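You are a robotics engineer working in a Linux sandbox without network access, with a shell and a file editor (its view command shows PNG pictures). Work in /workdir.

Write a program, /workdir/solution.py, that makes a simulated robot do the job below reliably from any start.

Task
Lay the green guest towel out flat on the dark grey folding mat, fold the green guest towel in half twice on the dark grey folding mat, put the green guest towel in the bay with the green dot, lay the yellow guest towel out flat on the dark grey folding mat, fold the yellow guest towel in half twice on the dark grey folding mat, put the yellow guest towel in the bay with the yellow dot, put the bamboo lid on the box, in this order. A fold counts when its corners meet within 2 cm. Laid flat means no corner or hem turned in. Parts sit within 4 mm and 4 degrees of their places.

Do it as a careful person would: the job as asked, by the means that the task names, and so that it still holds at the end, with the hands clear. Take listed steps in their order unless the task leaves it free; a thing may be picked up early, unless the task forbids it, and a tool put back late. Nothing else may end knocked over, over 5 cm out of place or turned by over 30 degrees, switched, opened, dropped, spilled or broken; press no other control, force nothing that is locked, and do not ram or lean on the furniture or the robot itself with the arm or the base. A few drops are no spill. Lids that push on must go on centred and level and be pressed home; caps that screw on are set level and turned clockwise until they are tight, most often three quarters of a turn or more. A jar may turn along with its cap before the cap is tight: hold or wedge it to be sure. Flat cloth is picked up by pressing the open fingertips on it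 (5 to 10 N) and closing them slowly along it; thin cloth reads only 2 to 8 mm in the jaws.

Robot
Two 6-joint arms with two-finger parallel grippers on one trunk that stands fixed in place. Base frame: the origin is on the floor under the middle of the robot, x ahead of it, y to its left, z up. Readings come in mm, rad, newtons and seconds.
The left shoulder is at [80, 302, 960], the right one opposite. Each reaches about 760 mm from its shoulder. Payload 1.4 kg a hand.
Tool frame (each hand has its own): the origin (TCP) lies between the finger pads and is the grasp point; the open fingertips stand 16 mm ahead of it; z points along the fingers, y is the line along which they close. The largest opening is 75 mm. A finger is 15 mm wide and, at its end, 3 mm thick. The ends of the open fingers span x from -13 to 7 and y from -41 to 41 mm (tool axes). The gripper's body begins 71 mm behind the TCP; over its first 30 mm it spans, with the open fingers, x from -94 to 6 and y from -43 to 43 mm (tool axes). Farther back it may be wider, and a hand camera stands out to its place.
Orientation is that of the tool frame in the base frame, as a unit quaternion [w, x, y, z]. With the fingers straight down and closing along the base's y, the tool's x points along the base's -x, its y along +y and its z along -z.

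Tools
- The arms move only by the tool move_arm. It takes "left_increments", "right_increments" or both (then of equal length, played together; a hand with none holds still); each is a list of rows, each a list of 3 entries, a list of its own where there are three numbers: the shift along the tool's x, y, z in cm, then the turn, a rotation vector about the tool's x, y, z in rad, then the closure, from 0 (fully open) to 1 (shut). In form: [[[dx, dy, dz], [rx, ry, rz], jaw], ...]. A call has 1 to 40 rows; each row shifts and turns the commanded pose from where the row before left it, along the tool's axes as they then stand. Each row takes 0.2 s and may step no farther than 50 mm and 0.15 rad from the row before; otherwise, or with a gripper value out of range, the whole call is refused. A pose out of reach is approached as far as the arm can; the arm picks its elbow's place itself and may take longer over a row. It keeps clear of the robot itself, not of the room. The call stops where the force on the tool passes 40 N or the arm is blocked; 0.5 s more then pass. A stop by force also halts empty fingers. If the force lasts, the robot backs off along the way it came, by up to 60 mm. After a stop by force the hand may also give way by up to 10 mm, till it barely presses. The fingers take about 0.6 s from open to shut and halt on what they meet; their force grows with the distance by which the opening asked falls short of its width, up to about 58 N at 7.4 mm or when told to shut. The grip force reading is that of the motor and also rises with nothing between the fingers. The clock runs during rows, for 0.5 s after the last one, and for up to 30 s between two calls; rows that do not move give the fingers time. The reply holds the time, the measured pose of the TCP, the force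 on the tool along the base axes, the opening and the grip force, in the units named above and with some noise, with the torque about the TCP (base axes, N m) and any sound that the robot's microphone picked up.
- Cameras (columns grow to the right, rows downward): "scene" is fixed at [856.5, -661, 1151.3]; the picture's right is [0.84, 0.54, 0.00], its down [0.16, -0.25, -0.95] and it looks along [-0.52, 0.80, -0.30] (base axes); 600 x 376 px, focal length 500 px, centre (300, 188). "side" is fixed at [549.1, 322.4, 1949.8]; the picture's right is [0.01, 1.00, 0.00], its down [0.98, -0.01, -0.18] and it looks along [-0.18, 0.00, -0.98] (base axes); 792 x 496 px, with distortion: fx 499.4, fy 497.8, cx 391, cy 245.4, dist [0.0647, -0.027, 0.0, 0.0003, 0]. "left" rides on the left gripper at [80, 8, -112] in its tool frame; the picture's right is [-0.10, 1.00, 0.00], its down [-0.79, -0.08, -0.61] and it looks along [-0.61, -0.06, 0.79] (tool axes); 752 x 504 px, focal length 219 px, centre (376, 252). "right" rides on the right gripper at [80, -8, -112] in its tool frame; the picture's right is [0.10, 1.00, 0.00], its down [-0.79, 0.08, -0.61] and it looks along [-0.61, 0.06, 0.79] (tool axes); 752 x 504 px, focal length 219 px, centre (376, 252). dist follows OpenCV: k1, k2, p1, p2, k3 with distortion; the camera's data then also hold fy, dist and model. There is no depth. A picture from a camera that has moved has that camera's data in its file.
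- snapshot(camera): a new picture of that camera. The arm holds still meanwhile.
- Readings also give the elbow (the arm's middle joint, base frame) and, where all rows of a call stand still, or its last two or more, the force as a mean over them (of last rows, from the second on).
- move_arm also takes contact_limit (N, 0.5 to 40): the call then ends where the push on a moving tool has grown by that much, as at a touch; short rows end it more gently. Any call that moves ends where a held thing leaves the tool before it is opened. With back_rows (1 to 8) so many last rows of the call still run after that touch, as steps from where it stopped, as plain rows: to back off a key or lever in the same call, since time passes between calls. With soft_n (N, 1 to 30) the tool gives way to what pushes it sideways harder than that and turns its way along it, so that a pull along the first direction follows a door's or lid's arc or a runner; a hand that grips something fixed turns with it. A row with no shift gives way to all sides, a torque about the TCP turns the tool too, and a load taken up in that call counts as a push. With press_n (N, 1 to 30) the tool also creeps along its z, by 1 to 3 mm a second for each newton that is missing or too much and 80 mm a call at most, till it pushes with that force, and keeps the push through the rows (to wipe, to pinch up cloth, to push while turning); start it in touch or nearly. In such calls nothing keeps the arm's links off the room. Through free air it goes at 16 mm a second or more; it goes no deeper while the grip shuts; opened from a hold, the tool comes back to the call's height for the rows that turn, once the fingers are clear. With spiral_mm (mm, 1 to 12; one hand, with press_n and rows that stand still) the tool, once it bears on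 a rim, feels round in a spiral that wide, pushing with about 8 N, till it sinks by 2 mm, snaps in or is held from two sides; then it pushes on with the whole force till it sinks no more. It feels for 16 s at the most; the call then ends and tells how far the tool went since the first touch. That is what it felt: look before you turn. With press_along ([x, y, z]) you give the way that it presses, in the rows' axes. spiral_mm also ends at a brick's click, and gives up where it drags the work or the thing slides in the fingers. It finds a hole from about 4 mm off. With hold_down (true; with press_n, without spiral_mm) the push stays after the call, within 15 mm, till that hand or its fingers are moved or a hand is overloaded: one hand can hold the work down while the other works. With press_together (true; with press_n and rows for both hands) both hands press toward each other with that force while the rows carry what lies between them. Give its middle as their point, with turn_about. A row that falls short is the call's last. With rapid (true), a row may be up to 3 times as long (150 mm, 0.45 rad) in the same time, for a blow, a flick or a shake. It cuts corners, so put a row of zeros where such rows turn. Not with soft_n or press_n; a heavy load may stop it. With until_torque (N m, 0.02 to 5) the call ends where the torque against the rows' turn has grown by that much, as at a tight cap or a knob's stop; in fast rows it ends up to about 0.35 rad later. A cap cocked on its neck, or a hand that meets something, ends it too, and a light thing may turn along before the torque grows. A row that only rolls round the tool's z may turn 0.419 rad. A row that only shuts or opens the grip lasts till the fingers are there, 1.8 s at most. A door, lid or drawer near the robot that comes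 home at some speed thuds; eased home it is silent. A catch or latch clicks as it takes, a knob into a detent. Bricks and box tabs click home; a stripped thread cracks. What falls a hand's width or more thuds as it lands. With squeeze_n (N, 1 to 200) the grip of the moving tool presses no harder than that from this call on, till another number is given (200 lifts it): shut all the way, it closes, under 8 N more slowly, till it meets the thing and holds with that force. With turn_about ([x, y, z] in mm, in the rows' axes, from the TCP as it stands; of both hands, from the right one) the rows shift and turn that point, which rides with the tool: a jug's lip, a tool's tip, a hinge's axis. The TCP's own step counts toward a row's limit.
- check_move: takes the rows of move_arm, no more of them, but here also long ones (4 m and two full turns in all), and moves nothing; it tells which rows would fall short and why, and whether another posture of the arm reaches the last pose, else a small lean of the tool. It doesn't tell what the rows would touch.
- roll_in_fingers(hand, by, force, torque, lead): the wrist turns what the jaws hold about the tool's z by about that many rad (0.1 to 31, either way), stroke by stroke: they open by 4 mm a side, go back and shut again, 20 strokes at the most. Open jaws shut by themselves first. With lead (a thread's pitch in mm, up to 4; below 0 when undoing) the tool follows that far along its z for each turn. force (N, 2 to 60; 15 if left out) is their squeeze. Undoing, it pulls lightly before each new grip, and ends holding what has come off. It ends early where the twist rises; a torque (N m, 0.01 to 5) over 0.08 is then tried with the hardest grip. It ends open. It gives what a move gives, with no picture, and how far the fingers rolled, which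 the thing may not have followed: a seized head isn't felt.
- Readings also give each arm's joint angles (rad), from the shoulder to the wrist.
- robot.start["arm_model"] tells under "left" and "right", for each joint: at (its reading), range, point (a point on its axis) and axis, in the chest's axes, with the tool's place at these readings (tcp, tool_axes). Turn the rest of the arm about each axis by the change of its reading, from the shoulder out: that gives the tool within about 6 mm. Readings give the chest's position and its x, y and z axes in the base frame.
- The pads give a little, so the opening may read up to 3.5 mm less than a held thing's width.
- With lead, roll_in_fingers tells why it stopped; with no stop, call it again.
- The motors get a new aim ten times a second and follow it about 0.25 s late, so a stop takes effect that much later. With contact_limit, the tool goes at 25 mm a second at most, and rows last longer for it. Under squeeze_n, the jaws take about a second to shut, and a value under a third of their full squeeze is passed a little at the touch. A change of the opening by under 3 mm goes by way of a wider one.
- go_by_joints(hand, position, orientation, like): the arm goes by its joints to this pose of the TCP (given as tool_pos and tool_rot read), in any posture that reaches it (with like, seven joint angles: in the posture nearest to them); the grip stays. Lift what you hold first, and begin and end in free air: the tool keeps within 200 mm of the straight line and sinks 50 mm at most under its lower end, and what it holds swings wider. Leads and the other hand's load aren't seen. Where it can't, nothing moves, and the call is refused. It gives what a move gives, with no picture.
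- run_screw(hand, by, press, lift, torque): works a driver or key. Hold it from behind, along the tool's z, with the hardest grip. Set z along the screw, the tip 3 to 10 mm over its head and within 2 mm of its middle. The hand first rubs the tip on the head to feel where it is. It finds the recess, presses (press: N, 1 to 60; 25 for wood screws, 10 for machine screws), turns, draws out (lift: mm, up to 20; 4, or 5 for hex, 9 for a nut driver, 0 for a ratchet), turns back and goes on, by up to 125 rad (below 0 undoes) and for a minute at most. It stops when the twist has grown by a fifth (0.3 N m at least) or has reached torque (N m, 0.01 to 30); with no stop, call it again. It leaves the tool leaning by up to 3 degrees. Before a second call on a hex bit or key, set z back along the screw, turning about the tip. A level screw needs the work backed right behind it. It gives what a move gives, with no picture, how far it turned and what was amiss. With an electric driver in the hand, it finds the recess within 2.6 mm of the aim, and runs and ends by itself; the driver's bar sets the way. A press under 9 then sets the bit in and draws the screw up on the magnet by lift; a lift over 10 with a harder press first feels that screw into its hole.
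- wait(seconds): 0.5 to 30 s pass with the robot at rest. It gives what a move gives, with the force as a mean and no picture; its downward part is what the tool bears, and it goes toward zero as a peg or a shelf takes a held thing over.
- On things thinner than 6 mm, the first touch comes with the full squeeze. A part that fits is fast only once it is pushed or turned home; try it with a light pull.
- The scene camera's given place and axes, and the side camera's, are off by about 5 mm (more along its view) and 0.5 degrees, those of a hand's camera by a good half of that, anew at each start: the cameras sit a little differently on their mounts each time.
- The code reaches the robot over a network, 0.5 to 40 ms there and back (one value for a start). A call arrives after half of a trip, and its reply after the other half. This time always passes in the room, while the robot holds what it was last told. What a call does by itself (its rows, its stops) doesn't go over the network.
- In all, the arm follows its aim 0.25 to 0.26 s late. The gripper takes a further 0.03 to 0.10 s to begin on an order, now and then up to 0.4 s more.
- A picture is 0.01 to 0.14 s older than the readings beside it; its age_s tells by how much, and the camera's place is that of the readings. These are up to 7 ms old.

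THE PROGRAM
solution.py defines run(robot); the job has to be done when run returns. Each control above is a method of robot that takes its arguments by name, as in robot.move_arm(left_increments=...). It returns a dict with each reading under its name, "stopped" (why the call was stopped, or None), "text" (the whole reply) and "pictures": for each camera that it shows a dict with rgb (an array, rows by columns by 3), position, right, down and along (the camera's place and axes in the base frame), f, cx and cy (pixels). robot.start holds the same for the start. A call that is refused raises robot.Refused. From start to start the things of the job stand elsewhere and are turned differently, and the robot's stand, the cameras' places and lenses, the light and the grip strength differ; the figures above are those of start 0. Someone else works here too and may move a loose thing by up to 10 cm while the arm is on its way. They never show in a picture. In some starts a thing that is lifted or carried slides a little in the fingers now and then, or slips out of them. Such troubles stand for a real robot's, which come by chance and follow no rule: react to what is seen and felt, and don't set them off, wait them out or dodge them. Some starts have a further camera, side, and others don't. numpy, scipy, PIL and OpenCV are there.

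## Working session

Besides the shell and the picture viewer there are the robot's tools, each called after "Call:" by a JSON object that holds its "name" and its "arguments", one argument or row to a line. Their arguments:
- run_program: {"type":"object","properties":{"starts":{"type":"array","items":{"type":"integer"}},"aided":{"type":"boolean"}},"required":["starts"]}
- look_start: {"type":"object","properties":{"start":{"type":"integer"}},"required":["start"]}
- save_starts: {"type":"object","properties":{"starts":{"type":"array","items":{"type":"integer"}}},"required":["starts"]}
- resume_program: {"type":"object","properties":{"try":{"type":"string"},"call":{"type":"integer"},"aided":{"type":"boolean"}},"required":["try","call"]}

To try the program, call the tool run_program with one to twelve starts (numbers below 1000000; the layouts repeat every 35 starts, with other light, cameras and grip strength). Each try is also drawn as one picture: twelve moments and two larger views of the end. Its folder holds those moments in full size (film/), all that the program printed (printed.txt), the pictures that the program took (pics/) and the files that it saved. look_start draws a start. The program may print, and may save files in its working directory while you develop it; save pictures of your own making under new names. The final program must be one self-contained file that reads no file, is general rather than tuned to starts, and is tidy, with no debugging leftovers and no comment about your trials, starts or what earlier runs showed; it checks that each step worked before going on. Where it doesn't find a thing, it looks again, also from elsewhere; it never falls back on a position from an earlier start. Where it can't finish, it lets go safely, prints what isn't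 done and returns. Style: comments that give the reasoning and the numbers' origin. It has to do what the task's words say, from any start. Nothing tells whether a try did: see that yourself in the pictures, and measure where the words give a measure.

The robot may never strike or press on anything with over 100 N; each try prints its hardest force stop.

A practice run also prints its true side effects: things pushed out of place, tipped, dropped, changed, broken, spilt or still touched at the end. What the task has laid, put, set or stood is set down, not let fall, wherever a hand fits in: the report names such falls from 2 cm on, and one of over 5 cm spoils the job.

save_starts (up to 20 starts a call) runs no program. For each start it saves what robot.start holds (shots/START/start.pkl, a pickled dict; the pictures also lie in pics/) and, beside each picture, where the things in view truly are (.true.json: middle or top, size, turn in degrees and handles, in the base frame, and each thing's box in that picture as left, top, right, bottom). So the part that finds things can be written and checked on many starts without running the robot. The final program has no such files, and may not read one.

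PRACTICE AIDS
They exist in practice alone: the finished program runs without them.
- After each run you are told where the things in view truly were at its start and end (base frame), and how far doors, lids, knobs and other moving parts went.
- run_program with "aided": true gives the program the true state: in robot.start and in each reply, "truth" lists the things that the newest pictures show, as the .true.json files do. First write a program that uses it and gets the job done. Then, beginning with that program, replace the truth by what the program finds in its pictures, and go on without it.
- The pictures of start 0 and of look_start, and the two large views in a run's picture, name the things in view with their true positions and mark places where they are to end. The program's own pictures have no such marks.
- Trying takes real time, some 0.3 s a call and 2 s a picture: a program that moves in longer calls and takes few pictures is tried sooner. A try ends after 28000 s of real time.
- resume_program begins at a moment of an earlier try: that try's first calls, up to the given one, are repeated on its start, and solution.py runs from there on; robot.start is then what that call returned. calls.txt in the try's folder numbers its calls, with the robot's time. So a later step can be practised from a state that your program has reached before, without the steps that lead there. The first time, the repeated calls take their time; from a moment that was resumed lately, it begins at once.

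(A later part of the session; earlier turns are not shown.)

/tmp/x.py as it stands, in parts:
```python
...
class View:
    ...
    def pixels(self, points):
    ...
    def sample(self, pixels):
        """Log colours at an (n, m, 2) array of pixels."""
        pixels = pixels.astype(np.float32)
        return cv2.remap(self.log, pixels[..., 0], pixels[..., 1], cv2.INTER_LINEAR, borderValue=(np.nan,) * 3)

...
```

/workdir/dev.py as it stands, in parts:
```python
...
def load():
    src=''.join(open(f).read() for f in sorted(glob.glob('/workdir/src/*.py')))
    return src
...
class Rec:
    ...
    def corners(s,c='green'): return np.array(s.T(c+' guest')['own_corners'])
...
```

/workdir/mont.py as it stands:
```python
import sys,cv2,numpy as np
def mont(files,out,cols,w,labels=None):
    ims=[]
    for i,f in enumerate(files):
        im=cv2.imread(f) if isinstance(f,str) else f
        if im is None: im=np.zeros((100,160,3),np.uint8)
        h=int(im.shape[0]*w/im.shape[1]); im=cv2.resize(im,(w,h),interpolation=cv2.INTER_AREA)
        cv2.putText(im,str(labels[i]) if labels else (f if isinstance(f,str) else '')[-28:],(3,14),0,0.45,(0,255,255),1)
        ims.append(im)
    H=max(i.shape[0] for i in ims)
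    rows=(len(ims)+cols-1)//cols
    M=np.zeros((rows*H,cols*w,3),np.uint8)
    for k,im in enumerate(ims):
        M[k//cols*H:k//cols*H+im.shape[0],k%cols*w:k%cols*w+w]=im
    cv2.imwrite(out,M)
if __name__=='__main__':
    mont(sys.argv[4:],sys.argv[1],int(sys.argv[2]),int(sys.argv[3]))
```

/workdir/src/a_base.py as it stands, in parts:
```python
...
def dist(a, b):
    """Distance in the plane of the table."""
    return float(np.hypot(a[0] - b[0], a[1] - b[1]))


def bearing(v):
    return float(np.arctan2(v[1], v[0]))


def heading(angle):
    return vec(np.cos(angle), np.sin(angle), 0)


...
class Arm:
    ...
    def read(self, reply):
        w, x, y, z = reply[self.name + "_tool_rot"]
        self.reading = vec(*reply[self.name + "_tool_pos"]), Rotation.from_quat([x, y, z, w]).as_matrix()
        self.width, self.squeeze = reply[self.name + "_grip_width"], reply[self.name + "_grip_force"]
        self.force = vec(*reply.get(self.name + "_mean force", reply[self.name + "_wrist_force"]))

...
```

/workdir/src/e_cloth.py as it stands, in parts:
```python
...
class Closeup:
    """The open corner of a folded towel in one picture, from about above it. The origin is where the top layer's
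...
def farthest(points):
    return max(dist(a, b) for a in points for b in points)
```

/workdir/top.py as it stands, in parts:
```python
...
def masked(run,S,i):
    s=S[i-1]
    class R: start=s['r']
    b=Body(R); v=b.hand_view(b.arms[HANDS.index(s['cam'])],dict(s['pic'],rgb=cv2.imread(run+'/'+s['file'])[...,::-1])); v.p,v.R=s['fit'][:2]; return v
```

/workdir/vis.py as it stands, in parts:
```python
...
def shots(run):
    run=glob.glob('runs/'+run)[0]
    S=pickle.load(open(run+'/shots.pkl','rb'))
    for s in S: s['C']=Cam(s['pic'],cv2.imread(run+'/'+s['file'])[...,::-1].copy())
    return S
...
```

```bash
cd /workdir && cat > f1s.py <<'E'
import pickle,glob,sys,re,numpy as np
from dev import *
rows=[]
for d in sorted(glob.glob('runs/'+sys.argv[1]+'*'),key=lambda d:int(d.split('start')[1])):
    try: F=pickle.load(open(d+'/folds.pkl','rb')); S=pickle.load(open(d+'/shapes.pkl','rb'))
    except: continue
    log=open(d+'/log.txt').read().split('\n'); pin=[l for l in log if 'pinched:' in l]; k=0; lastcall=-99
    for f in F:
        if f['k']!=1: continue
        sh=[s for s in S if s['call']<f['call'] and s['n']][-1]
        if sh['call']==lastcall: continue
        lastcall=sh['call']
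        C=f['C']; p,yaw,half=f['block']; N=heading(yaw); E=heading(yaw+np.pi/2)
        C0=sh['C']; m=C0.mean(0); lab=''.join(str(int(np.argmax((C0-m)@(a*N+b*E)))) for a,b in((1,1),(1,-1),(-1,-1),(-1,1)))
        fl,fr,nr,nl=map(int,lab)
        # top = near half?
        out=[]
        for far,near in((fl,nl),(fr,nr)):
            top,low=(far,near) if C[far,2]>C[near,2] else (near,far)
            D=C[top]-C[low]; out.append('%s n%+3d e%+3d'%('F' if top==far else 'N',D@N,D@E))
        print(d[-2:],lab,'L',out[0],'R',out[1],'open',sh['truth']['lies_open'],'z',C0[:,2].astype(int)-740,'yaw0 %+d'%np.degrees(bearing(C0[fl]+C0[fr]-C0[nl]-C0[nr])),'yaw %+d'%np.degrees(yaw),'sides',[int(dist(C0[a],C0[b])) for a,b in((fl,fr),(fl,nl),(nl,nr),(fr,nr),(fl,nr),(fr,nl))],pin[k].split('line')[1]); k+=1
E
python f1s.py 062
```

```text
71 3210 L F n +0 e +0 R F n +6 e +0 open 1.0 z [3 3 5 3] yaw0 -2 yaw -3 sides [253, 255, 255, 255, 361, 358]  [-102, -101, 100, 102] miss [-2, -1] [-1, 1]
71 1230 L F n -8 e -4 R F n -6 e -1 open 1.0 z [11  3  7  3] yaw0 +3 yaw -3 sides [255, 257, 257, 257, 366, 361]  [-111, 102, 98, -113] miss [-2, 1] [2, -1]
71 0321 L F n-15 e +4 R F n -7 e +6 open 0.98 z [3 7 6 3] yaw0 +0 yaw -3 sides [258, 251, 251, 254, 358, 358]  [102, -109, -111, 97] miss [1, 1] [1, -2]
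71 0123 L F n-19 e+11 R F n +5 e+11 open 0.99 z [4 3 3 5] yaw0 -1 yaw -3 sides [248, 256, 259, 256, 357, 362]  [90, 100, -105, -107] miss [-1, -1] [-1, 1]
71 2103 L F n -9 e +7 R F n +4 e +9 open 1.0 z [3 3 3 7] yaw0 +0 yaw -3 sides [254, 257, 258, 257, 362, 362]  [-104, 99, 104, -108] miss [-1, 0] [-2, 0]
72 3210 L F n +6 e +2 R F n+16 e +0 open 0.98 z [3 3 5 3] yaw0 +0 yaw -1 sides [254, 254, 254, 256, 357, 362]  [-106, -100, 103, 101] miss [-6, 0] [0, -2]
72 1230 L F n -6 e +6 R F n +4 e +2 open 1.0 z [8 3 4 3] yaw0 -5 yaw +0 sides [257, 256, 253, 258, 361, 364]  [-110, 102, 102, -104] miss [-3, 0] [2, 0]
72 0123 L F n -4 e +3 R F n +5 e +5 open 1.0 z [11  3  3  3] yaw0 +0 yaw -2 sides [255, 251, 255, 256, 355, 364]  [101, 101, -101, -110] miss [-3, 2] [-1, 0]
72 1032 L F n +1 e +5 R F n +8 e +4 open 0.96 z [4 6 4 5] yaw0 -2 yaw +0 sides [250, 249, 258, 251, 359, 354]  [102, 104, -102, -102] miss [-2, 0] [-2, -1]
75 1032 L F n +2 e +0 R F n +5 e +2 open 1.0 z [3 3 5 4] yaw0 +5 yaw -2 sides [255, 257, 254, 256, 365, 357]  [102, 101, -105, -104] miss [-5, 1] [-3, -1]
75 2103 L F n -8 e +9 R F n+11 e +7 open 1.0 z [3 3 3 5] yaw0 +3 yaw -3 sides [259, 257, 256, 258, 363, 365]  [-101, 99, 103, -112] miss [-1, 3] [0, -2]
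75 3012 L F n-12 e +2 R F n +0 e +5 open 0.99 z [4 3 4 8] yaw0 -2 yaw -3 sides [257, 255, 255, 255, 359, 362]  [98, -104, -106, 104] miss [-3, 1] [-2, -1]
77 3012 L F n-11 e+10 R F n +6 e +9 open 1.0 z [3 3 4 4] yaw0 -4 yaw +0 sides [250, 254, 258, 257, 364, 357]  [99, -108, -105, 105] miss [-3, 1] [-3, -1]
77 3210 L F n +4 e -1 R F n +6 e +1 open 0.99 z [ 3  7  6 11] yaw0 +1 yaw -1 sides [252, 248, 259, 258, 362, 357]  [-105, -105, 101, 100] miss [-5, 1] [-2, -1]
77 0321 L F n -7 e +6 R F n +2 e +8 open 1.0 z [3 8 6 3] yaw0 +1 yaw +0 sides [259, 257, 256, 257, 364, 362]  [103, -108, -107, 98] miss [-3, 0] [-1, -3]
77 3210 L F n -1 e +0 R N n-10 e -4 open 1.0 z [3 6 3 3] yaw0 +10 yaw -1 sides [255, 252, 257, 253, 358, 362]  [-108, -102, 101, 101] miss [-1, 0] [0, 0]
79 3210 L F n +2 e +0 R F n +6 e +0 open 1.0 z [3 3 8 3] yaw0 -3 yaw -1 sides [255, 255, 254, 255, 364, 357]  [-92, -105, 98, 107] miss [3, -1] [-1, -1]
79 3012 L F n-15 e +0 R F n -6 e +1 open 0.98 z [10  5  3  3] yaw0 -2 yaw -3 sides [258, 256, 254, 250, 362, 358]  [95, -113, -109, 103] miss [1, -2] [1, 1]
79 3012 L F n -4 e +1 R F n -2 e +0 open 0.98 z [5 4 5 3] yaw0 +3 yaw -2 sides [258, 253, 251, 255, 362, 357]  [103, -108, -113, 98] miss [-2, -1] [3, 0]
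79 0123 L F n-19 e+11 R F n +0 e +9 open 1.0 z [4 3 3 3] yaw0 -2 yaw -2 sides [257, 255, 257, 255, 364, 360]  [94, 99, -102, -104] miss [0, -1] [-1, 0]
80 3210 L F n -1 e -1 R F n +7 e +3 open 1.0 z [ 3  3  5 10] yaw0 -1 yaw -2 sides [255, 254, 257, 257, 362, 360]  [-102, -104, 101, 101] miss [-1, 2] [-1, -2]
80 2301 L F n +0 e +3 R N n -6 e -5 open 0.99 z [7 3 6 3] yaw0 -3 yaw -3 sides [252, 253, 258, 255, 363, 356]  [-102, -100, 97, 98] miss [-1, 2] [0, 0]
80 3210 L F n -2 e +1 R F n +6 e +4 open 0.98 z [3 4 6 8] yaw0 -2 yaw -3 sides [258, 254, 250, 250, 357, 357]  [-102, -103, 99, 103] miss [-1, 3] [-1, -2]
81 3210 L F n +0 e +0 R F n+10 e +3 open 1.0 z [3 5 3 4] yaw0 +2 yaw +0 sides [257, 257, 258, 258, 364, 364]  [-97, -103, 99, 105] miss [1, 1] [-3, -2]
81 2301 L F n -4 e+25 R F n +2 e+12 open 1.0 z [12  3  3  7] yaw0 +1 yaw -1 sides [258, 256, 254, 256, 367, 357]  [-105, -109, 100, 96] miss [-1, 1] [-2, -1]
82 2103 L F n-11 e +6 R F n +1 e +6 open 1.0 z [3 3 7 4] yaw0 +1 yaw -2 sides [255, 256, 255, 255, 357, 365]  [-102, 101, 104, -108] miss [-1, 1] [-1, -1]
82 2301 L F n-10 e+11 R N n-19 e-12 open 0.98 z [8 5 3 3] yaw0 +3 yaw +1 sides [248, 249, 257, 250, 354, 357]  [-101, -108, 89, 111] miss [-4, 1] [-1, -3]
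82 3012 L F n-10 e -2 R F n -7 e +2 open 1.0 z [11  3  3  3] yaw0 +3 yaw -2 sides [256, 258, 256, 254, 362, 362]  [99, -108, -112, 101] miss [-2, 0] [0, -1]
84 0321 L F n -2 e +4 R F n +6 e +6 open 0.96 z [3 4 3 6] yaw0 -3 yaw -3 sides [258, 250, 248, 253, 358, 355]  [102, -98, -103, 99] miss [-3, 2] [-1, -3]
84 2301 L F n-10 e +7 R F n +3 e +4 open 0.95 z [14  3  7  8] yaw0 -1 yaw -3 sides [248, 251, 255, 247, 349, 358]  [-100, -112, 100, 99] miss [-3, 2] [-1, -3]
84 1230 L F n -5 e +6 R F n+14 e +7 open 0.98 z [3 3 7 3] yaw0 +0 yaw +0 sides [250, 254, 258, 252, 355, 362]  [-109, 100, 102, -104] miss [-4, 0] [0, -2]
85 3210 L F n +0 e +2 R F n+11 e +2 open 0.97 z [3 3 7 3] yaw0 -2 yaw +0 sides [249, 247, 257, 252, 355, 355]  [-109, -101, 103, 100] miss [-3, 1] [-1, -2]
85 0321 L F n-11 e +1 R F n -5 e +3 open 0.97 z [3 7 5 4] yaw0 +2 yaw +0 sides [258, 250, 247, 256, 356, 359]  [88, -111, -107, 101] miss [-3, 2] [-2, -3]
85 3012 L F n-11 e +3 R F n -2 e +1 open 1.0 z [9 3 4 3] yaw0 -3 yaw -3 sides [258, 255, 254, 254, 362, 360]  [94, -102, -111, 103] miss [-1, 2] [1, -1]
85 2301 L F n -7 e +6 R F n +4 e +8 open 0.98 z [9 6 3 3] yaw0 +2 yaw -2 sides [258, 249, 252, 256, 355, 363]  [-100, -113, 104, 100] miss [-2, 2] [-1, -1]
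85 2301 L F n -6 e +6 R F n +3 e +8 open 1.0 z [10  3  3  3] yaw0 +0 yaw +0 sides [258, 256, 254, 256, 364, 359]  [-104, -108, 103, 100] miss [-2, 1] [-1, -2]
85 3012 L F n -8 e +1 R F n +3 e +0 open 1.0 z [7 3 3 3] yaw0 +0 yaw -2 sides [258, 257, 254, 257, 362, 362]  [99, -102, -110, 103] miss [-1, 1] [-2, 1]
86 3210 L F n +0 e +0 R F n+10 e -2 open 0.98 z [3 3 4 4] yaw0 +1 yaw -1 sides [251, 252, 255, 250, 353, 360]  [-97, -104, 98, 100] miss [1, 2] [-2, 0]
86 3210 L F n -7 e +7 R F n +9 e +3 open 0.99 z [ 3 10  3  7] yaw0 +7 yaw -1 sides [255, 254, 255, 254, 356, 364]  [-100, -107, 98, 101] miss [1, 1] [-2, -1]
86 3012 L F n -6 e +8 R F n+16 e +7 open 0.98 z [8 3 5 3] yaw0 +3 yaw +0 sides [245, 256, 258, 249, 357, 356]  [101, -103, -112, 100] miss [0, 3] [3, -2]
90 2103 L F n -5 e +9 R N n-11 e -8 open 1.0 z [3 3 3 3] yaw0 -1 yaw -1 sides [258, 256, 255, 256, 365, 359]  [-103, 99, 103, -100] miss [-2, 1] [0, -1]
```

```bash
cd /workdir && for d in runs/062_*; do grep -E "CHECK stack|CHECK bay|strip:|F2  |top  |  end |stowed|over bay|STOWED|stow " $d/log.txt | sed -E "s/^\[[0-9./]*\] +/${d: -2} /" | cut -c1-200; done
```

```text
71 top      tip [44, -28, 73] lean 0.46 e [76, 76, -13, -23] n [30, 31, 18, 17] z [7, 13, 109, 85] seen-true [1.0, 4.0] seen-end [34.0, 42.0]
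71 end right way 1 flap 33.05 moved 214.75 z 29.22
71 strip: L2-L1 [0, 1] L3-L4 [1, 7]
71 F2       e [0, 0, 11, -4] n [0, 0, 9, 2] z [4, 10, 19, 30] XY 17 top 33
71 CHECK stack #134 seen 20 only 20 true 17 tol 17 out 12
71 top      tip [40, -34, 68] lean 0.44 e [68, 75, -11, -14] n [46, 37, 20, 22] z [3, 9, 100, 83] seen-true [4.0, -3.0] seen-end [29.0, 46.0]
71 end right way 1 flap 34.07 moved 217.18 z 30.58
71 strip: L2-L1 [8, -9] L3-L4 [-9, 5]
71 F2       e [-4, 4, 11, -11] n [4, -4, -1, -8] z [3, 8, 19, 21] XY 23 top 36
71 CHECK stack #736 seen 26 only 26 true 23 tol 17 out 12
72 top      tip [44, -23, 75] lean 0.64 e [79, 81, -21, -22] n [22, 29, 11, 7] z [6, 12, 112, 86] seen-true [2.0, 10.0] seen-end [43.0, 48.0]
72 end right way 1 flap 34.18 moved 213.9 z 29.95
72 strip: L2-L1 [1, 7] L3-L4 [3, 16]
72 F2       e [-1, 1, 16, 0] n [-4, 4, 24, 8] z [3, 8, 9, 24] XY 32 top 33
72 CHECK stack #133 seen 24 only 24 true 32 tol 17 out 12
72 top      tip [23, -35, 80] lean 0.30 e [78, 82, 3, -16] n [43, 37, 37, 16] z [3, 8, 97, 102] seen-true [3.0, -2.0] seen-end [37.0, 40.0]
72 end left way 1 flap 42.67 moved 180.26 z 30.24
72 strip: L2-L1 [7, -6] L3-L4 [-3, 4]
72 F2       e [-3, 3, 14, 5] n [3, -3, -9, -14] z [3, 8, 18, 21] XY 21 top 37
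72 CHECK stack #275 seen 28 only 28 true 21 tol 17 out 12
72 top      tip [28, -38, 75] lean 0.30 e [77, 80, 3, -12] n [43, 38, 38, 27] z [4, 15, 91, 93] seen-true [2.0, 11.0] seen-end [34.0, 52.0]
72 end left way 1 flap 40.98 moved 189.16 z 29.34
72 strip: L2-L1 [4, -4] L3-L4 [-5, 6]
72 F2       e [-2, 2, 10, -1] n [3, -3, 6, 3] z [4, 11, 25, 32] XY 13 top 56
72 CHECK stack #672 seen 21 only 17 true 13 tol 17 out 12
72 top      tip [22, -27, 75] lean 0.38 e [82, 87, 2, -13] n [33, 35, 38, 6] z [3, 11, 93, 95] seen-true [3.0, 4.0] seen-end [43.0, 40.0]
72 end left way 1 flap 41.89 moved 177.85 z 28.56
72 strip: L2-L1 [5, 2] L3-L4 [-3, 9]
72 F2       e [-2, 2, 5, -5] n [-1, 1, -2, -13] z [3, 12, 23, 27] XY 15 top 45
72 CHECK stack #771 seen 25 only 24 true 15 tol 17 out 12
75 top      tip [43, -26, 76] lean 0.52 e [85, 85, -21, -29] n [20, 23, 21, 11] z [3, 8, 99, 80] seen-true [2.0, 4.0] seen-end [47.0, 38.0]
75 end right way 1 flap 33.74 moved 213.49 z 28.15
75 strip: L2-L1 [-1, 3] L3-L4 [0, 6]
75 F2       e [0, 0, 0, -19] n [-1, 1, 8, 0] z [3, 8, 26, 37] XY 20 top 37
75 CHECK stack #193 seen 27 only 27 true 20 tol 17 out 12
77 top      tip [32, -27, 68] lean 0.62 e [81, 80, -24, -26] n [27, 31, 15, 11] z [10, 20, 99, 85] seen-true [3.0, 19.0] seen-end [27.0, 57.0]
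77 end right way 1 flap 32.75 moved 222.26 z 29.58
77 strip: L2-L1 [-2, 4] L3-L4 [0, 7]
77 F2       e [0, 0, 18, 1] n [-3, 3, 35, 29] z [3, 8, 3, 23] XY 42 top 33
77 CHECK stack #514 seen 30 only 18 true 42 tol 17 out 12
77 top      tip [28, -38, 77] lean 0.29 e [77, 83, 3, -13] n [47, 40, 38, 34] z [3, 6, 92, 84] seen-true [3.0, -3.0] seen-end [36.0, 40.0]
77 end left way 1 flap 40.72 moved 190.1 z 30.82
77 strip: L2-L1 [7, -7] L3-L4 [-8, 3]
77 F2       e [-3, 3, 6, -6] n [2, -2, -8, -10] z [3, 6, 22, 29] XY 14 top 37
77 CHECK stack #653 seen 24 only 24 true 14 tol 17 out 12
77 top      tip [27, -30, 77] lean 0.30 e [77, 78, -8, 6] n [37, 36, 22, 40] z [4, 9, 94, 93] seen-true [-0.0, 1.0] seen-end [32.0, 38.0]
77 end left way 1 flap 39.92 moved 186.07 z 28.86
77 strip: L2-L1 [1, -1] L3-L4 [3, -11]
77 F2       e [-1, 1, 2, 17] n [0, 0, -15, -5] z [3, 8, 26, 19] XY 18 top 43
77 CHECK stack #809 seen 30 only 30 true 18 tol 17 out 12
79 top      tip [37, -21, 79] lean 0.51 e [82, 83, 0, -17] n [22, 26, 11, 10] z [7, 14, 115, 94] seen-true [2.0, 9.0] seen-end [40.0, 44.0]
79 end right way 1 flap 36.54 moved 205.47 z 31.39
79 strip: L2-L1 [0, 3] L3-L4 [1, 7]
79 F2       e [0, 0, 16, -2] n [-2, 2, 5, -4] z [4, 9, 15, 30] XY 20 top 37
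79 CHECK stack #142 seen 21 only 19 true 20 tol 17 out 12
79 top      tip [38, -31, 70] lean 0.51 e [79, 77, -11, -25] n [33, 28, 18, 18] z [3, 8, 103, 91] seen-true [1.0, -0.0] seen-end [32.0, 38.0]
79 end right way 1 flap 36.19 moved 207.69 z 27.31
79 strip: L2-L1 [2, -4] L3-L4 [-1, -2]
79 F2       e [0, 0, 21, 5] n [2, -2, -1, 4] z [3, 8, 13, 26] XY 22 top 35
79 CHECK stack #538 seen 19 only 17 true 22 tol 17 out 12
80 top      tip [41, -32, 71] lean 0.53 e [80, 78, -1, -22] n [36, 34, 14, 12] z [3, 16, 112, 86] seen-true [1.0, 5.0] seen-end [34.0, 46.0]
80 end right way 1 flap 32.78 moved 213.72 z 29.65
80 top      tip [34, -29, 73] lean 0.51 e [86, 90, -20, -14] n [30, 29, 14, 16] z [3, 11, 93, 106] seen-true [3.0, 6.0] seen-end [44.0, 43.0]
80 end right way 1 flap 34.36 moved 211.91 z 28.29
80 strip: L2-L1 [3, 1] L3-L4 [4, -8]
80 F2       e [-2, 2, -12, 0] n [0, 0, 1, 6] z [3, 8, 31, 26] XY 14 top 31
80 CHECK stack #515 seen 18 only 18 true 14 tol 17 out 12
80 top      tip [38, -30, 70] lean 0.52 e [87, 88, -2, -20] n [32, 30, 18, 13] z [5, 16, 111, 84] seen-true [2.0, 7.0] seen-end [42.0, 42.0]
80 end right way 1 flap 32.17 moved 214.04 z 28.04
80 strip: L2-L1 [2, -2] L3-L4 [-3, 8]
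80 F2       e [-1, 1, 1, -14] n [1, -1, 8, 2] z [4, 13, 18, 30] XY 16 top 41
80 CHECK stack #756 seen 17 only 17 true 16 tol 17 out 12
81 top      tip [55, -17, 62] lean 0.51 e [68, 70, -19, -19] n [17, 17, 22, 19] z [5, 11, 89, 77] seen-true [3.0, 10.0] seen-end [43.0, 48.0]
81 end right way 1 flap 34.22 moved 211.65 z 28.78
81 strip: L2-L1 [1, 0] L3-L4 [-2, 11]
81 F2       e [-1, 1, 8, -5] n [0, 0, 18, 7] z [3, 9, 21, 28] XY 20 top 31
81 CHECK stack #187 seen 17 only 17 true 20 tol 17 out 12
81 stow left -0.01 [0.1, 0.0, -1.0] [0.1, -0.0, -1.0] [1.0, 0.1, 0.0] 18.45
81 strip: L2-L1 [1, 0] L3-L4 [-2, 11]
81 F2       e [-1, 1, 7, -7] n [0, 0, 19, 8] z [3, 9, 21, 29] XY 21 top 30
81 stow left -0.16 [0.0, 0.0, -1.0] [0.0, 0.0, -1.0] [1.0, 0.1, 0.0] 19.4
81 over bay e [0, 0, -6, -7] n [-1, 1, 23, 5] z [189, 192, 225, 218] XY 25 top 225
81 stowed   e [-2, 2, 0, -12] n [2, -2, 18, 4] z [9, 13, 28, 32] XY 20 top 44
81 STOWED #231 off bay (e,n) [-8.9, -0.2] box moved [-0.5, 3.9]
81 CHECK bay #237 seen 19 only 19 true 20 tol 17 out 12
81 top      tip [42, -31, 64] lean 0.47 e [70, 81, 1, -15] n [45, 31, 27, 9] z [3, 9, 99, 90] seen-true [5.0, -4.0] seen-end [30.0, 40.0]
81 end right way 1 flap 34.2 moved 217.4 z 27.91
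81 strip: L2-L1 [26, 0] L3-L4 [-11, 5]
81 F2       e [-6, 6, 4, -3] n [6, -6, 6, -1] z [3, 8, 11, 32] XY 17 top 32
81 CHECK stack #646 seen 14 only 14 true 17 tol 17 out 12
81 stow left -0.15 [0.0, 0.0, -1.0] [0.0, 0.0, -1.0] [1.0, 0.1, 0.0] 19.92
81 over bay e [11, -11, -14, -16] n [-2, 2, 11, -4] z [184, 188, 213, 217] XY 27 top 217
81 stowed   e [-4, 4, 3, -9] n [0, 0, 10, 5] z [9, 23, 25, 49] XY 14 top 55
81 STOWED #668 off bay (e,n) [18.7, -12.3] box moved [4.1, 1.4]
81 CHECK bay #674 seen 20 only 20 true 14 tol 17 out 12
84 top      tip [27, -32, 78] lean 0.29 e [78, 83, 7, -11] n [41, 39, 33, 25] z [3, 7, 99, 86] seen-true [2.0, 1.0] seen-end [36.0, 42.0]
84 end left way 1 flap 40.86 moved 186.33 z 29.98
84 strip: L2-L1 [5, -2] L3-L4 [-6, 7]
84 F2       e [-3, 3, 8, -6] n [0, 0, -7, -14] z [3, 7, 17, 28] XY 16 top 32
84 CHECK stack #389 seen 20 only 20 true 16 tol 17 out 12
85 top      tip [40, -24, 72] lean 0.58 e [81, 83, -5, -19] n [26, 27, 13, 9] z [7, 13, 117, 86] seen-true [4.0, 13.0] seen-end [42.0, 51.0]
85 end right way 1 flap 33.21 moved 212.32 z 29.82
85 strip: L2-L1 [2, 1] L3-L4 [-1, 12]
85 F2       e [-1, 1, 12, -3] n [0, 0, 18, 5] z [3, 9, 12, 29] XY 23 top 38
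85 CHECK stack #124 seen 21 only 21 true 23 tol 17 out 12
85 top      tip [40, -30, 68] lean 0.58 e [79, 83, -6, -21] n [36, 30, 10, 14] z [3, 8, 109, 85] seen-true [2.0, -3.0] seen-end [39.0, 37.0]
85 end right way 1 flap 34.28 moved 212.28 z 28.12
85 strip: L2-L1 [8, -5] L3-L4 [-7, 7]
85 F2       e [-4, 4, 17, 5] n [2, -2, -5, -11] z [3, 8, 20, 31] XY 22 top 31
85 CHECK stack #494 seen 30 only 30 true 22 tol 17 out 12
85 top      tip [37, -29, 73] lean 0.55 e [76, 76, -18, -19] n [38, 32, 13, 23] z [6, 13, 92, 85] seen-true [1.0, 5.0] seen-end [30.0, 50.0]
85 end right way 1 flap 33.96 moved 212.12 z 27.48
86 top      tip [36, -28, 73] lean 0.48 e [76, 74, -11, -16] n [34, 35, 17, 7] z [8, 13, 102, 88] seen-true [0.0, 5.0] seen-end [28.0, 45.0]
86 end right way 1 flap 36.17 moved 206.53 z 28.35
86 strip: L2-L1 [-1, 0] L3-L4 [4, 10]
86 F2       e [1, -1, 21, 6] n [0, 0, 5, -5] z [4, 9, 15, 27] XY 22 top 37
86 CHECK stack #141 seen 27 only 19 true 22 tol 17 out 12
```

```bash
cd /workdir && cat top.py det.py; python - <<'E'
import pickle
c=pickle.load(open('/workdir/runs/062_start72/closeups.pkl','rb'))
print(len(c)); print(c[2])
E
```

```text
"""top views of logged folds: top.py RUN [k]"""
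import sys,glob,pickle
from dev import *
from mont import mont
def view(run,S,i):
    s=S[i-1]; v=View(dict(s['pic'],rgb=cv2.imread(run+'/'+s['file'])[...,::-1])); v.p,v.R=s['fit'][:2]; return v
def topview(v,p,yaw,half,z=748,cell=0.6):
    g=Map(Block(p,yaw,half,z),cell); im=np.exp(np.nan_to_num(g.colours(v)))-4
    return g,np.ascontiguousarray(np.clip(im*1.7,0,255).astype(np.uint8)[...,::-1])
if __name__=='__main__':
    ims=[];lab=[]
    for run in sorted(glob.glob('runs/'+sys.argv[1]+'*')):
        if not os.path.exists(run+'/folds.pkl'): continue
        S=pickle.load(open(run+'/shots.pkl','rb'))
        for f in pickle.load(open(run+'/folds.pkl','rb')):
            if len(sys.argv)>2 and str(f['k']) not in sys.argv[2]: continue
            for i in f['views'][:int(sys.argv[4]) if len(sys.argv)>4 else 2]:
                p,yaw,half=f['block']; g,im=topview(view(run,S,i),p,yaw,(90,90 if f['k']==2 else 150))
                if f['C'] is not None:
                    for k,c in enumerate(g.cells(f['C'])): cv2.circle(im,(int(c[1]),int(c[0])),2,(0,0,255),-1)
                ims.append(im); lab.append(run[5:].replace('_start','/')+' %s%d'%(f['colour'][0],f['call']))
    cols=int(sys.argv[3]) if len(sys.argv)>3 else 4
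    mont(ims,'view/a.png',cols,min(420,1500//cols),lab)
def masked(run,S,i):
    s=S[i-1]
    class R: start=s['r']
    b=Body(R); v=b.hand_view(b.arms[HANDS.index(s['cam'])],dict(s['pic'],rgb=cv2.imread(run+'/'+s['file'])[...,::-1])); v.p,v.R=s['fit'][:2]; return v
from dev import *
class Closeup:
    """The open corner of a folded towel in one picture. Its coordinates (mm) run toward the hems and the open end."""

    STEPS = np.arange(-100, 45, 0.5)

    def __init__(self, view, colour, origin, hems, end, boxed=False):
        self.view, self.origin, self.axes = view, origin, np.array([hems, end])
        colours = view.sample(view.pixels(origin + self.STEPS[:, None, None] * hems + self.STEPS[:, None] * end))
        self.seen = np.isfinite(colours[..., 0])
        middle = np.ix_(*[np.abs(self.STEPS + 42) < 15] * 2)
        colours = np.nan_to_num(colours - np.nanmedian(colours[middle], (0, 1)))
        self.light = cv2.GaussianBlur(colours.mean(2), (0, 0), 1.2)
        _, greener, bluer = tints(cv2.GaussianBlur(colours, (0, 0), 1.8))
        # Bamboo is redder than the yellow towel, whose shaded layers are redder too but also less blue.
        tint = np.minimum(greener, greener - bluer) if colour == "green" else greener - 0.25 * bluer if boxed else -bluer
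        beyond = np.maximum.outer(self.STEPS, self.STEPS)
        cover = tint > (0.5 if boxed else 0.65) * np.median(tint[self.seen & (beyond > 14) & (beyond < 24)])
        labels = ndimage.label(ndimage.binary_opening(cover & self.seen, iterations=3))[0]
        self.mask = ndimage.binary_fill_holes(labels == np.bincount(labels[middle].ravel(), minlength=2)[1:].argmax() + 1)

    def read(self, image, points):
        return ndimage.map_coordinates(image, np.moveaxis((points - self.STEPS[0]) * 2, -1, 0), order=1, mode="nearest")

    def top_edge(self, axis, first, last):
        """The innermost line across which it gets darker outward along that axis, between two places on the other.
        Returns its offset at 0 and its slope."""
        offsets, slopes, along = np.arange(-55, 35, 0.5), np.linspace(-0.5, 0.5, 21), np.linspace(first, last, 24)
        across = offsets[:, None, None] + slopes[:, None] * (along - along.mean())
        points = np.stack(np.broadcast_arrays(across, along)[::1 - 2 * axis], -1)
        light = self.read(np.where(self.mask, self.light, self.light - 0.3), points)
        steps = ndimage.maximum_filter1d(light[:-4] - light[4:], 3, axis=0)
        strength = np.percentile(steps, 30, axis=2)
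        best = strength.max(1)
        clear = np.flatnonzero((best > TH) & (best == ndimage.maximum_filter1d(best, 5)))
        if not len(clear):
            raise Trouble("the towel's top layer cannot be made out")
        self.dbg=getattr(self,'dbg',[])+[(best[:max(clear[0]-6,1)].max().round(2),best[clear[0]].round(2))]
        slope = slopes[strength[clear[0]].argmax()]
        return offsets[clear[0] + 2] - slope * along.mean(), slope

    def top_corner(self):
        corner = vec(0, -25)
        for axis in (0, 1, 0, 1):
            offset, slope = self.top_edge(axis, corner[1 - axis] - 30, corner[1 - axis] - 4)
            corner[axis] = offset + slope * corner[1 - axis]
        return corner

    def tips(self):
        """The points of the outline that jut out toward the hems and the end."""
        contour = max(cv2.findContours(np.uint8(self.mask), cv2.RETR_EXTERNAL, cv2.CHAIN_APPROX_NONE)[0], key=len)
        points = ndimage.gaussian_filter1d(contour[:, 0, ::-1] / 2 + self.STEPS[0], 1.5, axis=0, mode="wrap")
        sides = [np.roll(points, way, 0) - points for way in (-10, 10)]
        jut = -sum(side / np.maximum(np.linalg.norm(side, axis=1, keepdims=True), 0.1) for side in sides)
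        sharp = np.linalg.norm(jut, axis=1)
        clear = self.read(ndimage.minimum_filter(np.float32(self.seen), 15), points) > 0.9
        convex = self.read(np.float32(self.mask), points - 2 * jut) > 0.5
        facing = clear & convex & (jut.sum(1) > 1.1 * sharp) & (sharp > 0.4) & (points > -70).all(1)
        if not facing.any():
            raise Trouble("the towel's corner cannot be made out")
        outmost = points[facing][points[facing].sum(1).argmax()]
        near = facing & (np.linalg.norm(points - outmost, axis=1) < 30) & (sharp > 0.65)
        return [outmost, *points[near & (sharp == ndimage.maximum_filter1d(sharp, 11, mode="wrap"))]]

    def lowered(self, points, drop):
        """Where things truly are that seem to be at these points but lie lower by drop."""
        eye = self.view.p - self.origin
        return points + (points - self.axes @ eye) * drop / eye[2]

    def corners(self, drop):
        top = self.top_corner()
        return np.array([top] + [self.lowered(tip, drop) for tip in self.tips() ])
TH=0.085
if __name__=='__main__':
  import sys
  from mont import mont
  from top import masked
  ims=[];lab=[]
  for run in sorted(glob.glob('runs/'+sys.argv[1]+'*'),key=lambda d:int(d.split('start')[1])):
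    if not os.path.exists(run+'/peeks.pkl'): continue
    S=pickle.load(open(run+'/shots.pkl','rb')); last=None
    for f in pickle.load(open(run+'/peeks.pkl','rb')):
        boxed=f['floor']>TABLE
        if not f['views'] or (not boxed and last is not None and np.allclose(f['resting'],last)): continue
        last=f['resting']
        c=Closeup(masked(run,S,f['views'][min(int(sys.argv[2]),len(f['views'])-1)]),f['colour'],at(f['corner'],f['floor']+26),f['N'],f['E'],boxed)
        P=c.corners(10); C=(f['C']-c.origin)@c.axes.T
        im=cv2.cvtColor(np.uint8(np.clip(170+c.light*140,0,255)*c.seen),cv2.COLOR_GRAY2BGR); im[~c.mask,0]=0
        im=cv2.resize(im,None,fx=2,fy=2)
        for k,p in enumerate(C): cv2.circle(im,tuple(((p[::-1]+100)*4).astype(int)),3,((255,0,0),(0,255,0),(0,255,255),(0,0,255))[k],-1)
        for k,p in enumerate(P): cv2.circle(im,tuple(((p[::-1]+100)*4).astype(int)),9,(255,0,255) if k else (0,0,255),1)
        sp=lambda C:max(dist(a,b) for a in C for b in C)
        ims.append(im[180:500,160:480]); lab.append('%s%s %d/%d'%(run[14:],f['colour'][0],sp(P),sp(C)))
        print(lab[-1].ljust(12),'B' if boxed else 'M','T err',(P[0]-C[3]).round(),' '.join('%.2f/%.2f'%x for x in c.dbg))
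  mont(ims,'view/a.png',7,225,lab)
12
{'colour': 'green', 'corner': array([534.89617314, 183.97434189, 765.8       ]), 'N': array([0.99231026, 0.12377542, 0.        ]), 'E': array([-0.12377542,  0.99231026,  0.        ]), 'boxed': np.False_, 'drop': 12.0, 'outward': 12, 'view': 40, 'call': 130, 'C': array([[506., 166., 743.],
       [517., 168., 764.],
       [531., 186., 749.],
       [513., 169., 748.]]), 'seen': array([[516.78282388, 167.6064899 , 765.8       ],
       [531.62944475, 186.59939472, 765.8       ],
       [532.15084031, 186.14440259, 765.8       ],
       [507.86872881, 185.29844953, 765.8       ]]), 'crease': 41, 'resting': array([523.22625197, 165.03686255, 740.        ])}
```

```bash
cd /workdir && cat mont.py; cat > cu.py <<'E'
"""cu.py RUN stack|strip [first] [count]: close-ups with truth (dots) and what was seen (rings)"""
from dev import *
import sys
from mont import mont
from top import masked
def items(prefix,kind):
  for run in sorted(glob.glob('runs/'+prefix+'*'),key=lambda d:(d[5:8],int(d.split('start')[1]))):
    if not os.path.exists(run+'/closeups.pkl'): continue
    S=pickle.load(open(run+'/shots.pkl','rb'))
    for f in pickle.load(open(run+'/closeups.pkl','rb')):
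        if f['C'] is None or (f['drop']>LAYER)!=(kind=='stack'): continue
        C=f['C']
        if kind=='strip': C=C[np.argsort([dist(c,f['corner']) for c in C])[:2]]
        yield run,S,f,C[np.argsort(C[:,2])]
if __name__=='__main__':
  ims=[];lab=[]; a=int(sys.argv[3]) if len(sys.argv)>3 else 0; n=int(sys.argv[4]) if len(sys.argv)>4 else 99
  for run,S,f,C in list(items(sys.argv[1],sys.argv[2]))[a:a+n]:
    v=masked(run,S,f['view']); ax=np.array([f['N'],f['E']]); o=at(C.mean(0),f['corner'][2]); st=np.arange(-48,32,0.25)
    col=v.sample(v.pixels(o+st[:,None,None]*ax[0]+st[:,None]*ax[1])); im=np.exp(np.nan_to_num(col))-4
    im=np.ascontiguousarray(np.clip(im*190/np.percentile(im[...,1],90),0,255).astype(np.uint8)[...,::-1])
    def px(p):
        q=v.p+(p-v.p)*(v.p[2]-o[2])/(v.p[2]-p[2]); return tuple((((q-o)@ax.T)[::-1]+48).__mul__(4).astype(int))
    for k,p in enumerate(C): cv2.circle(im,px(p),3,((255,0,0),(255,255,0),(0,255,255),(0,0,255))[k if len(C)==4 else 3*k],-1)
    try:
        P=Closeup(v,f['colour'],f['corner'],f['N'],f['E'],f['boxed']).corners(f['drop'])
        for k,p in enumerate(P): cv2.circle(im,px(p-UP*f['drop']*(k>0)),8,(255,0,255) if k else (0,0,255),1)
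    except Trouble: P=np.zeros((1,3))
    ims.append(im); lab.append('%s#%d %d/%d z%s'%(run[14:],f['call'],farthest(P),farthest(C),(C[:,2]-740).astype(int).tolist()))
  mont(ims,'view/a.png',5,320,lab)
E
python cu.py 062 stack
```

```text
import sys,cv2,numpy as np
def mont(files,out,cols,w,labels=None):
    ims=[]
    for i,f in enumerate(files):
        im=cv2.imread(f) if isinstance(f,str) else f
        if im is None: im=np.zeros((100,160,3),np.uint8)
        h=int(im.shape[0]*w/im.shape[1]); im=cv2.resize(im,(w,h),interpolation=cv2.INTER_AREA)
        cv2.putText(im,str(labels[i]) if labels else (f if isinstance(f,str) else '')[-28:],(3,14),0,0.45,(0,255,255),1)
        ims.append(im)
    H=max(i.shape[0] for i in ims)
    rows=(len(ims)+cols-1)//cols
    M=np.zeros((rows*H,cols*w,3),np.uint8)
    for k,im in enumerate(ims):
        M[k//cols*H:k//cols*H+im.shape[0],k%cols*w:k%cols*w+w]=im
    cv2.imwrite(out,M)
if __name__=='__main__':
    mont(sys.argv[4:],sys.argv[1],int(sys.argv[2]),int(sys.argv[3]))
```

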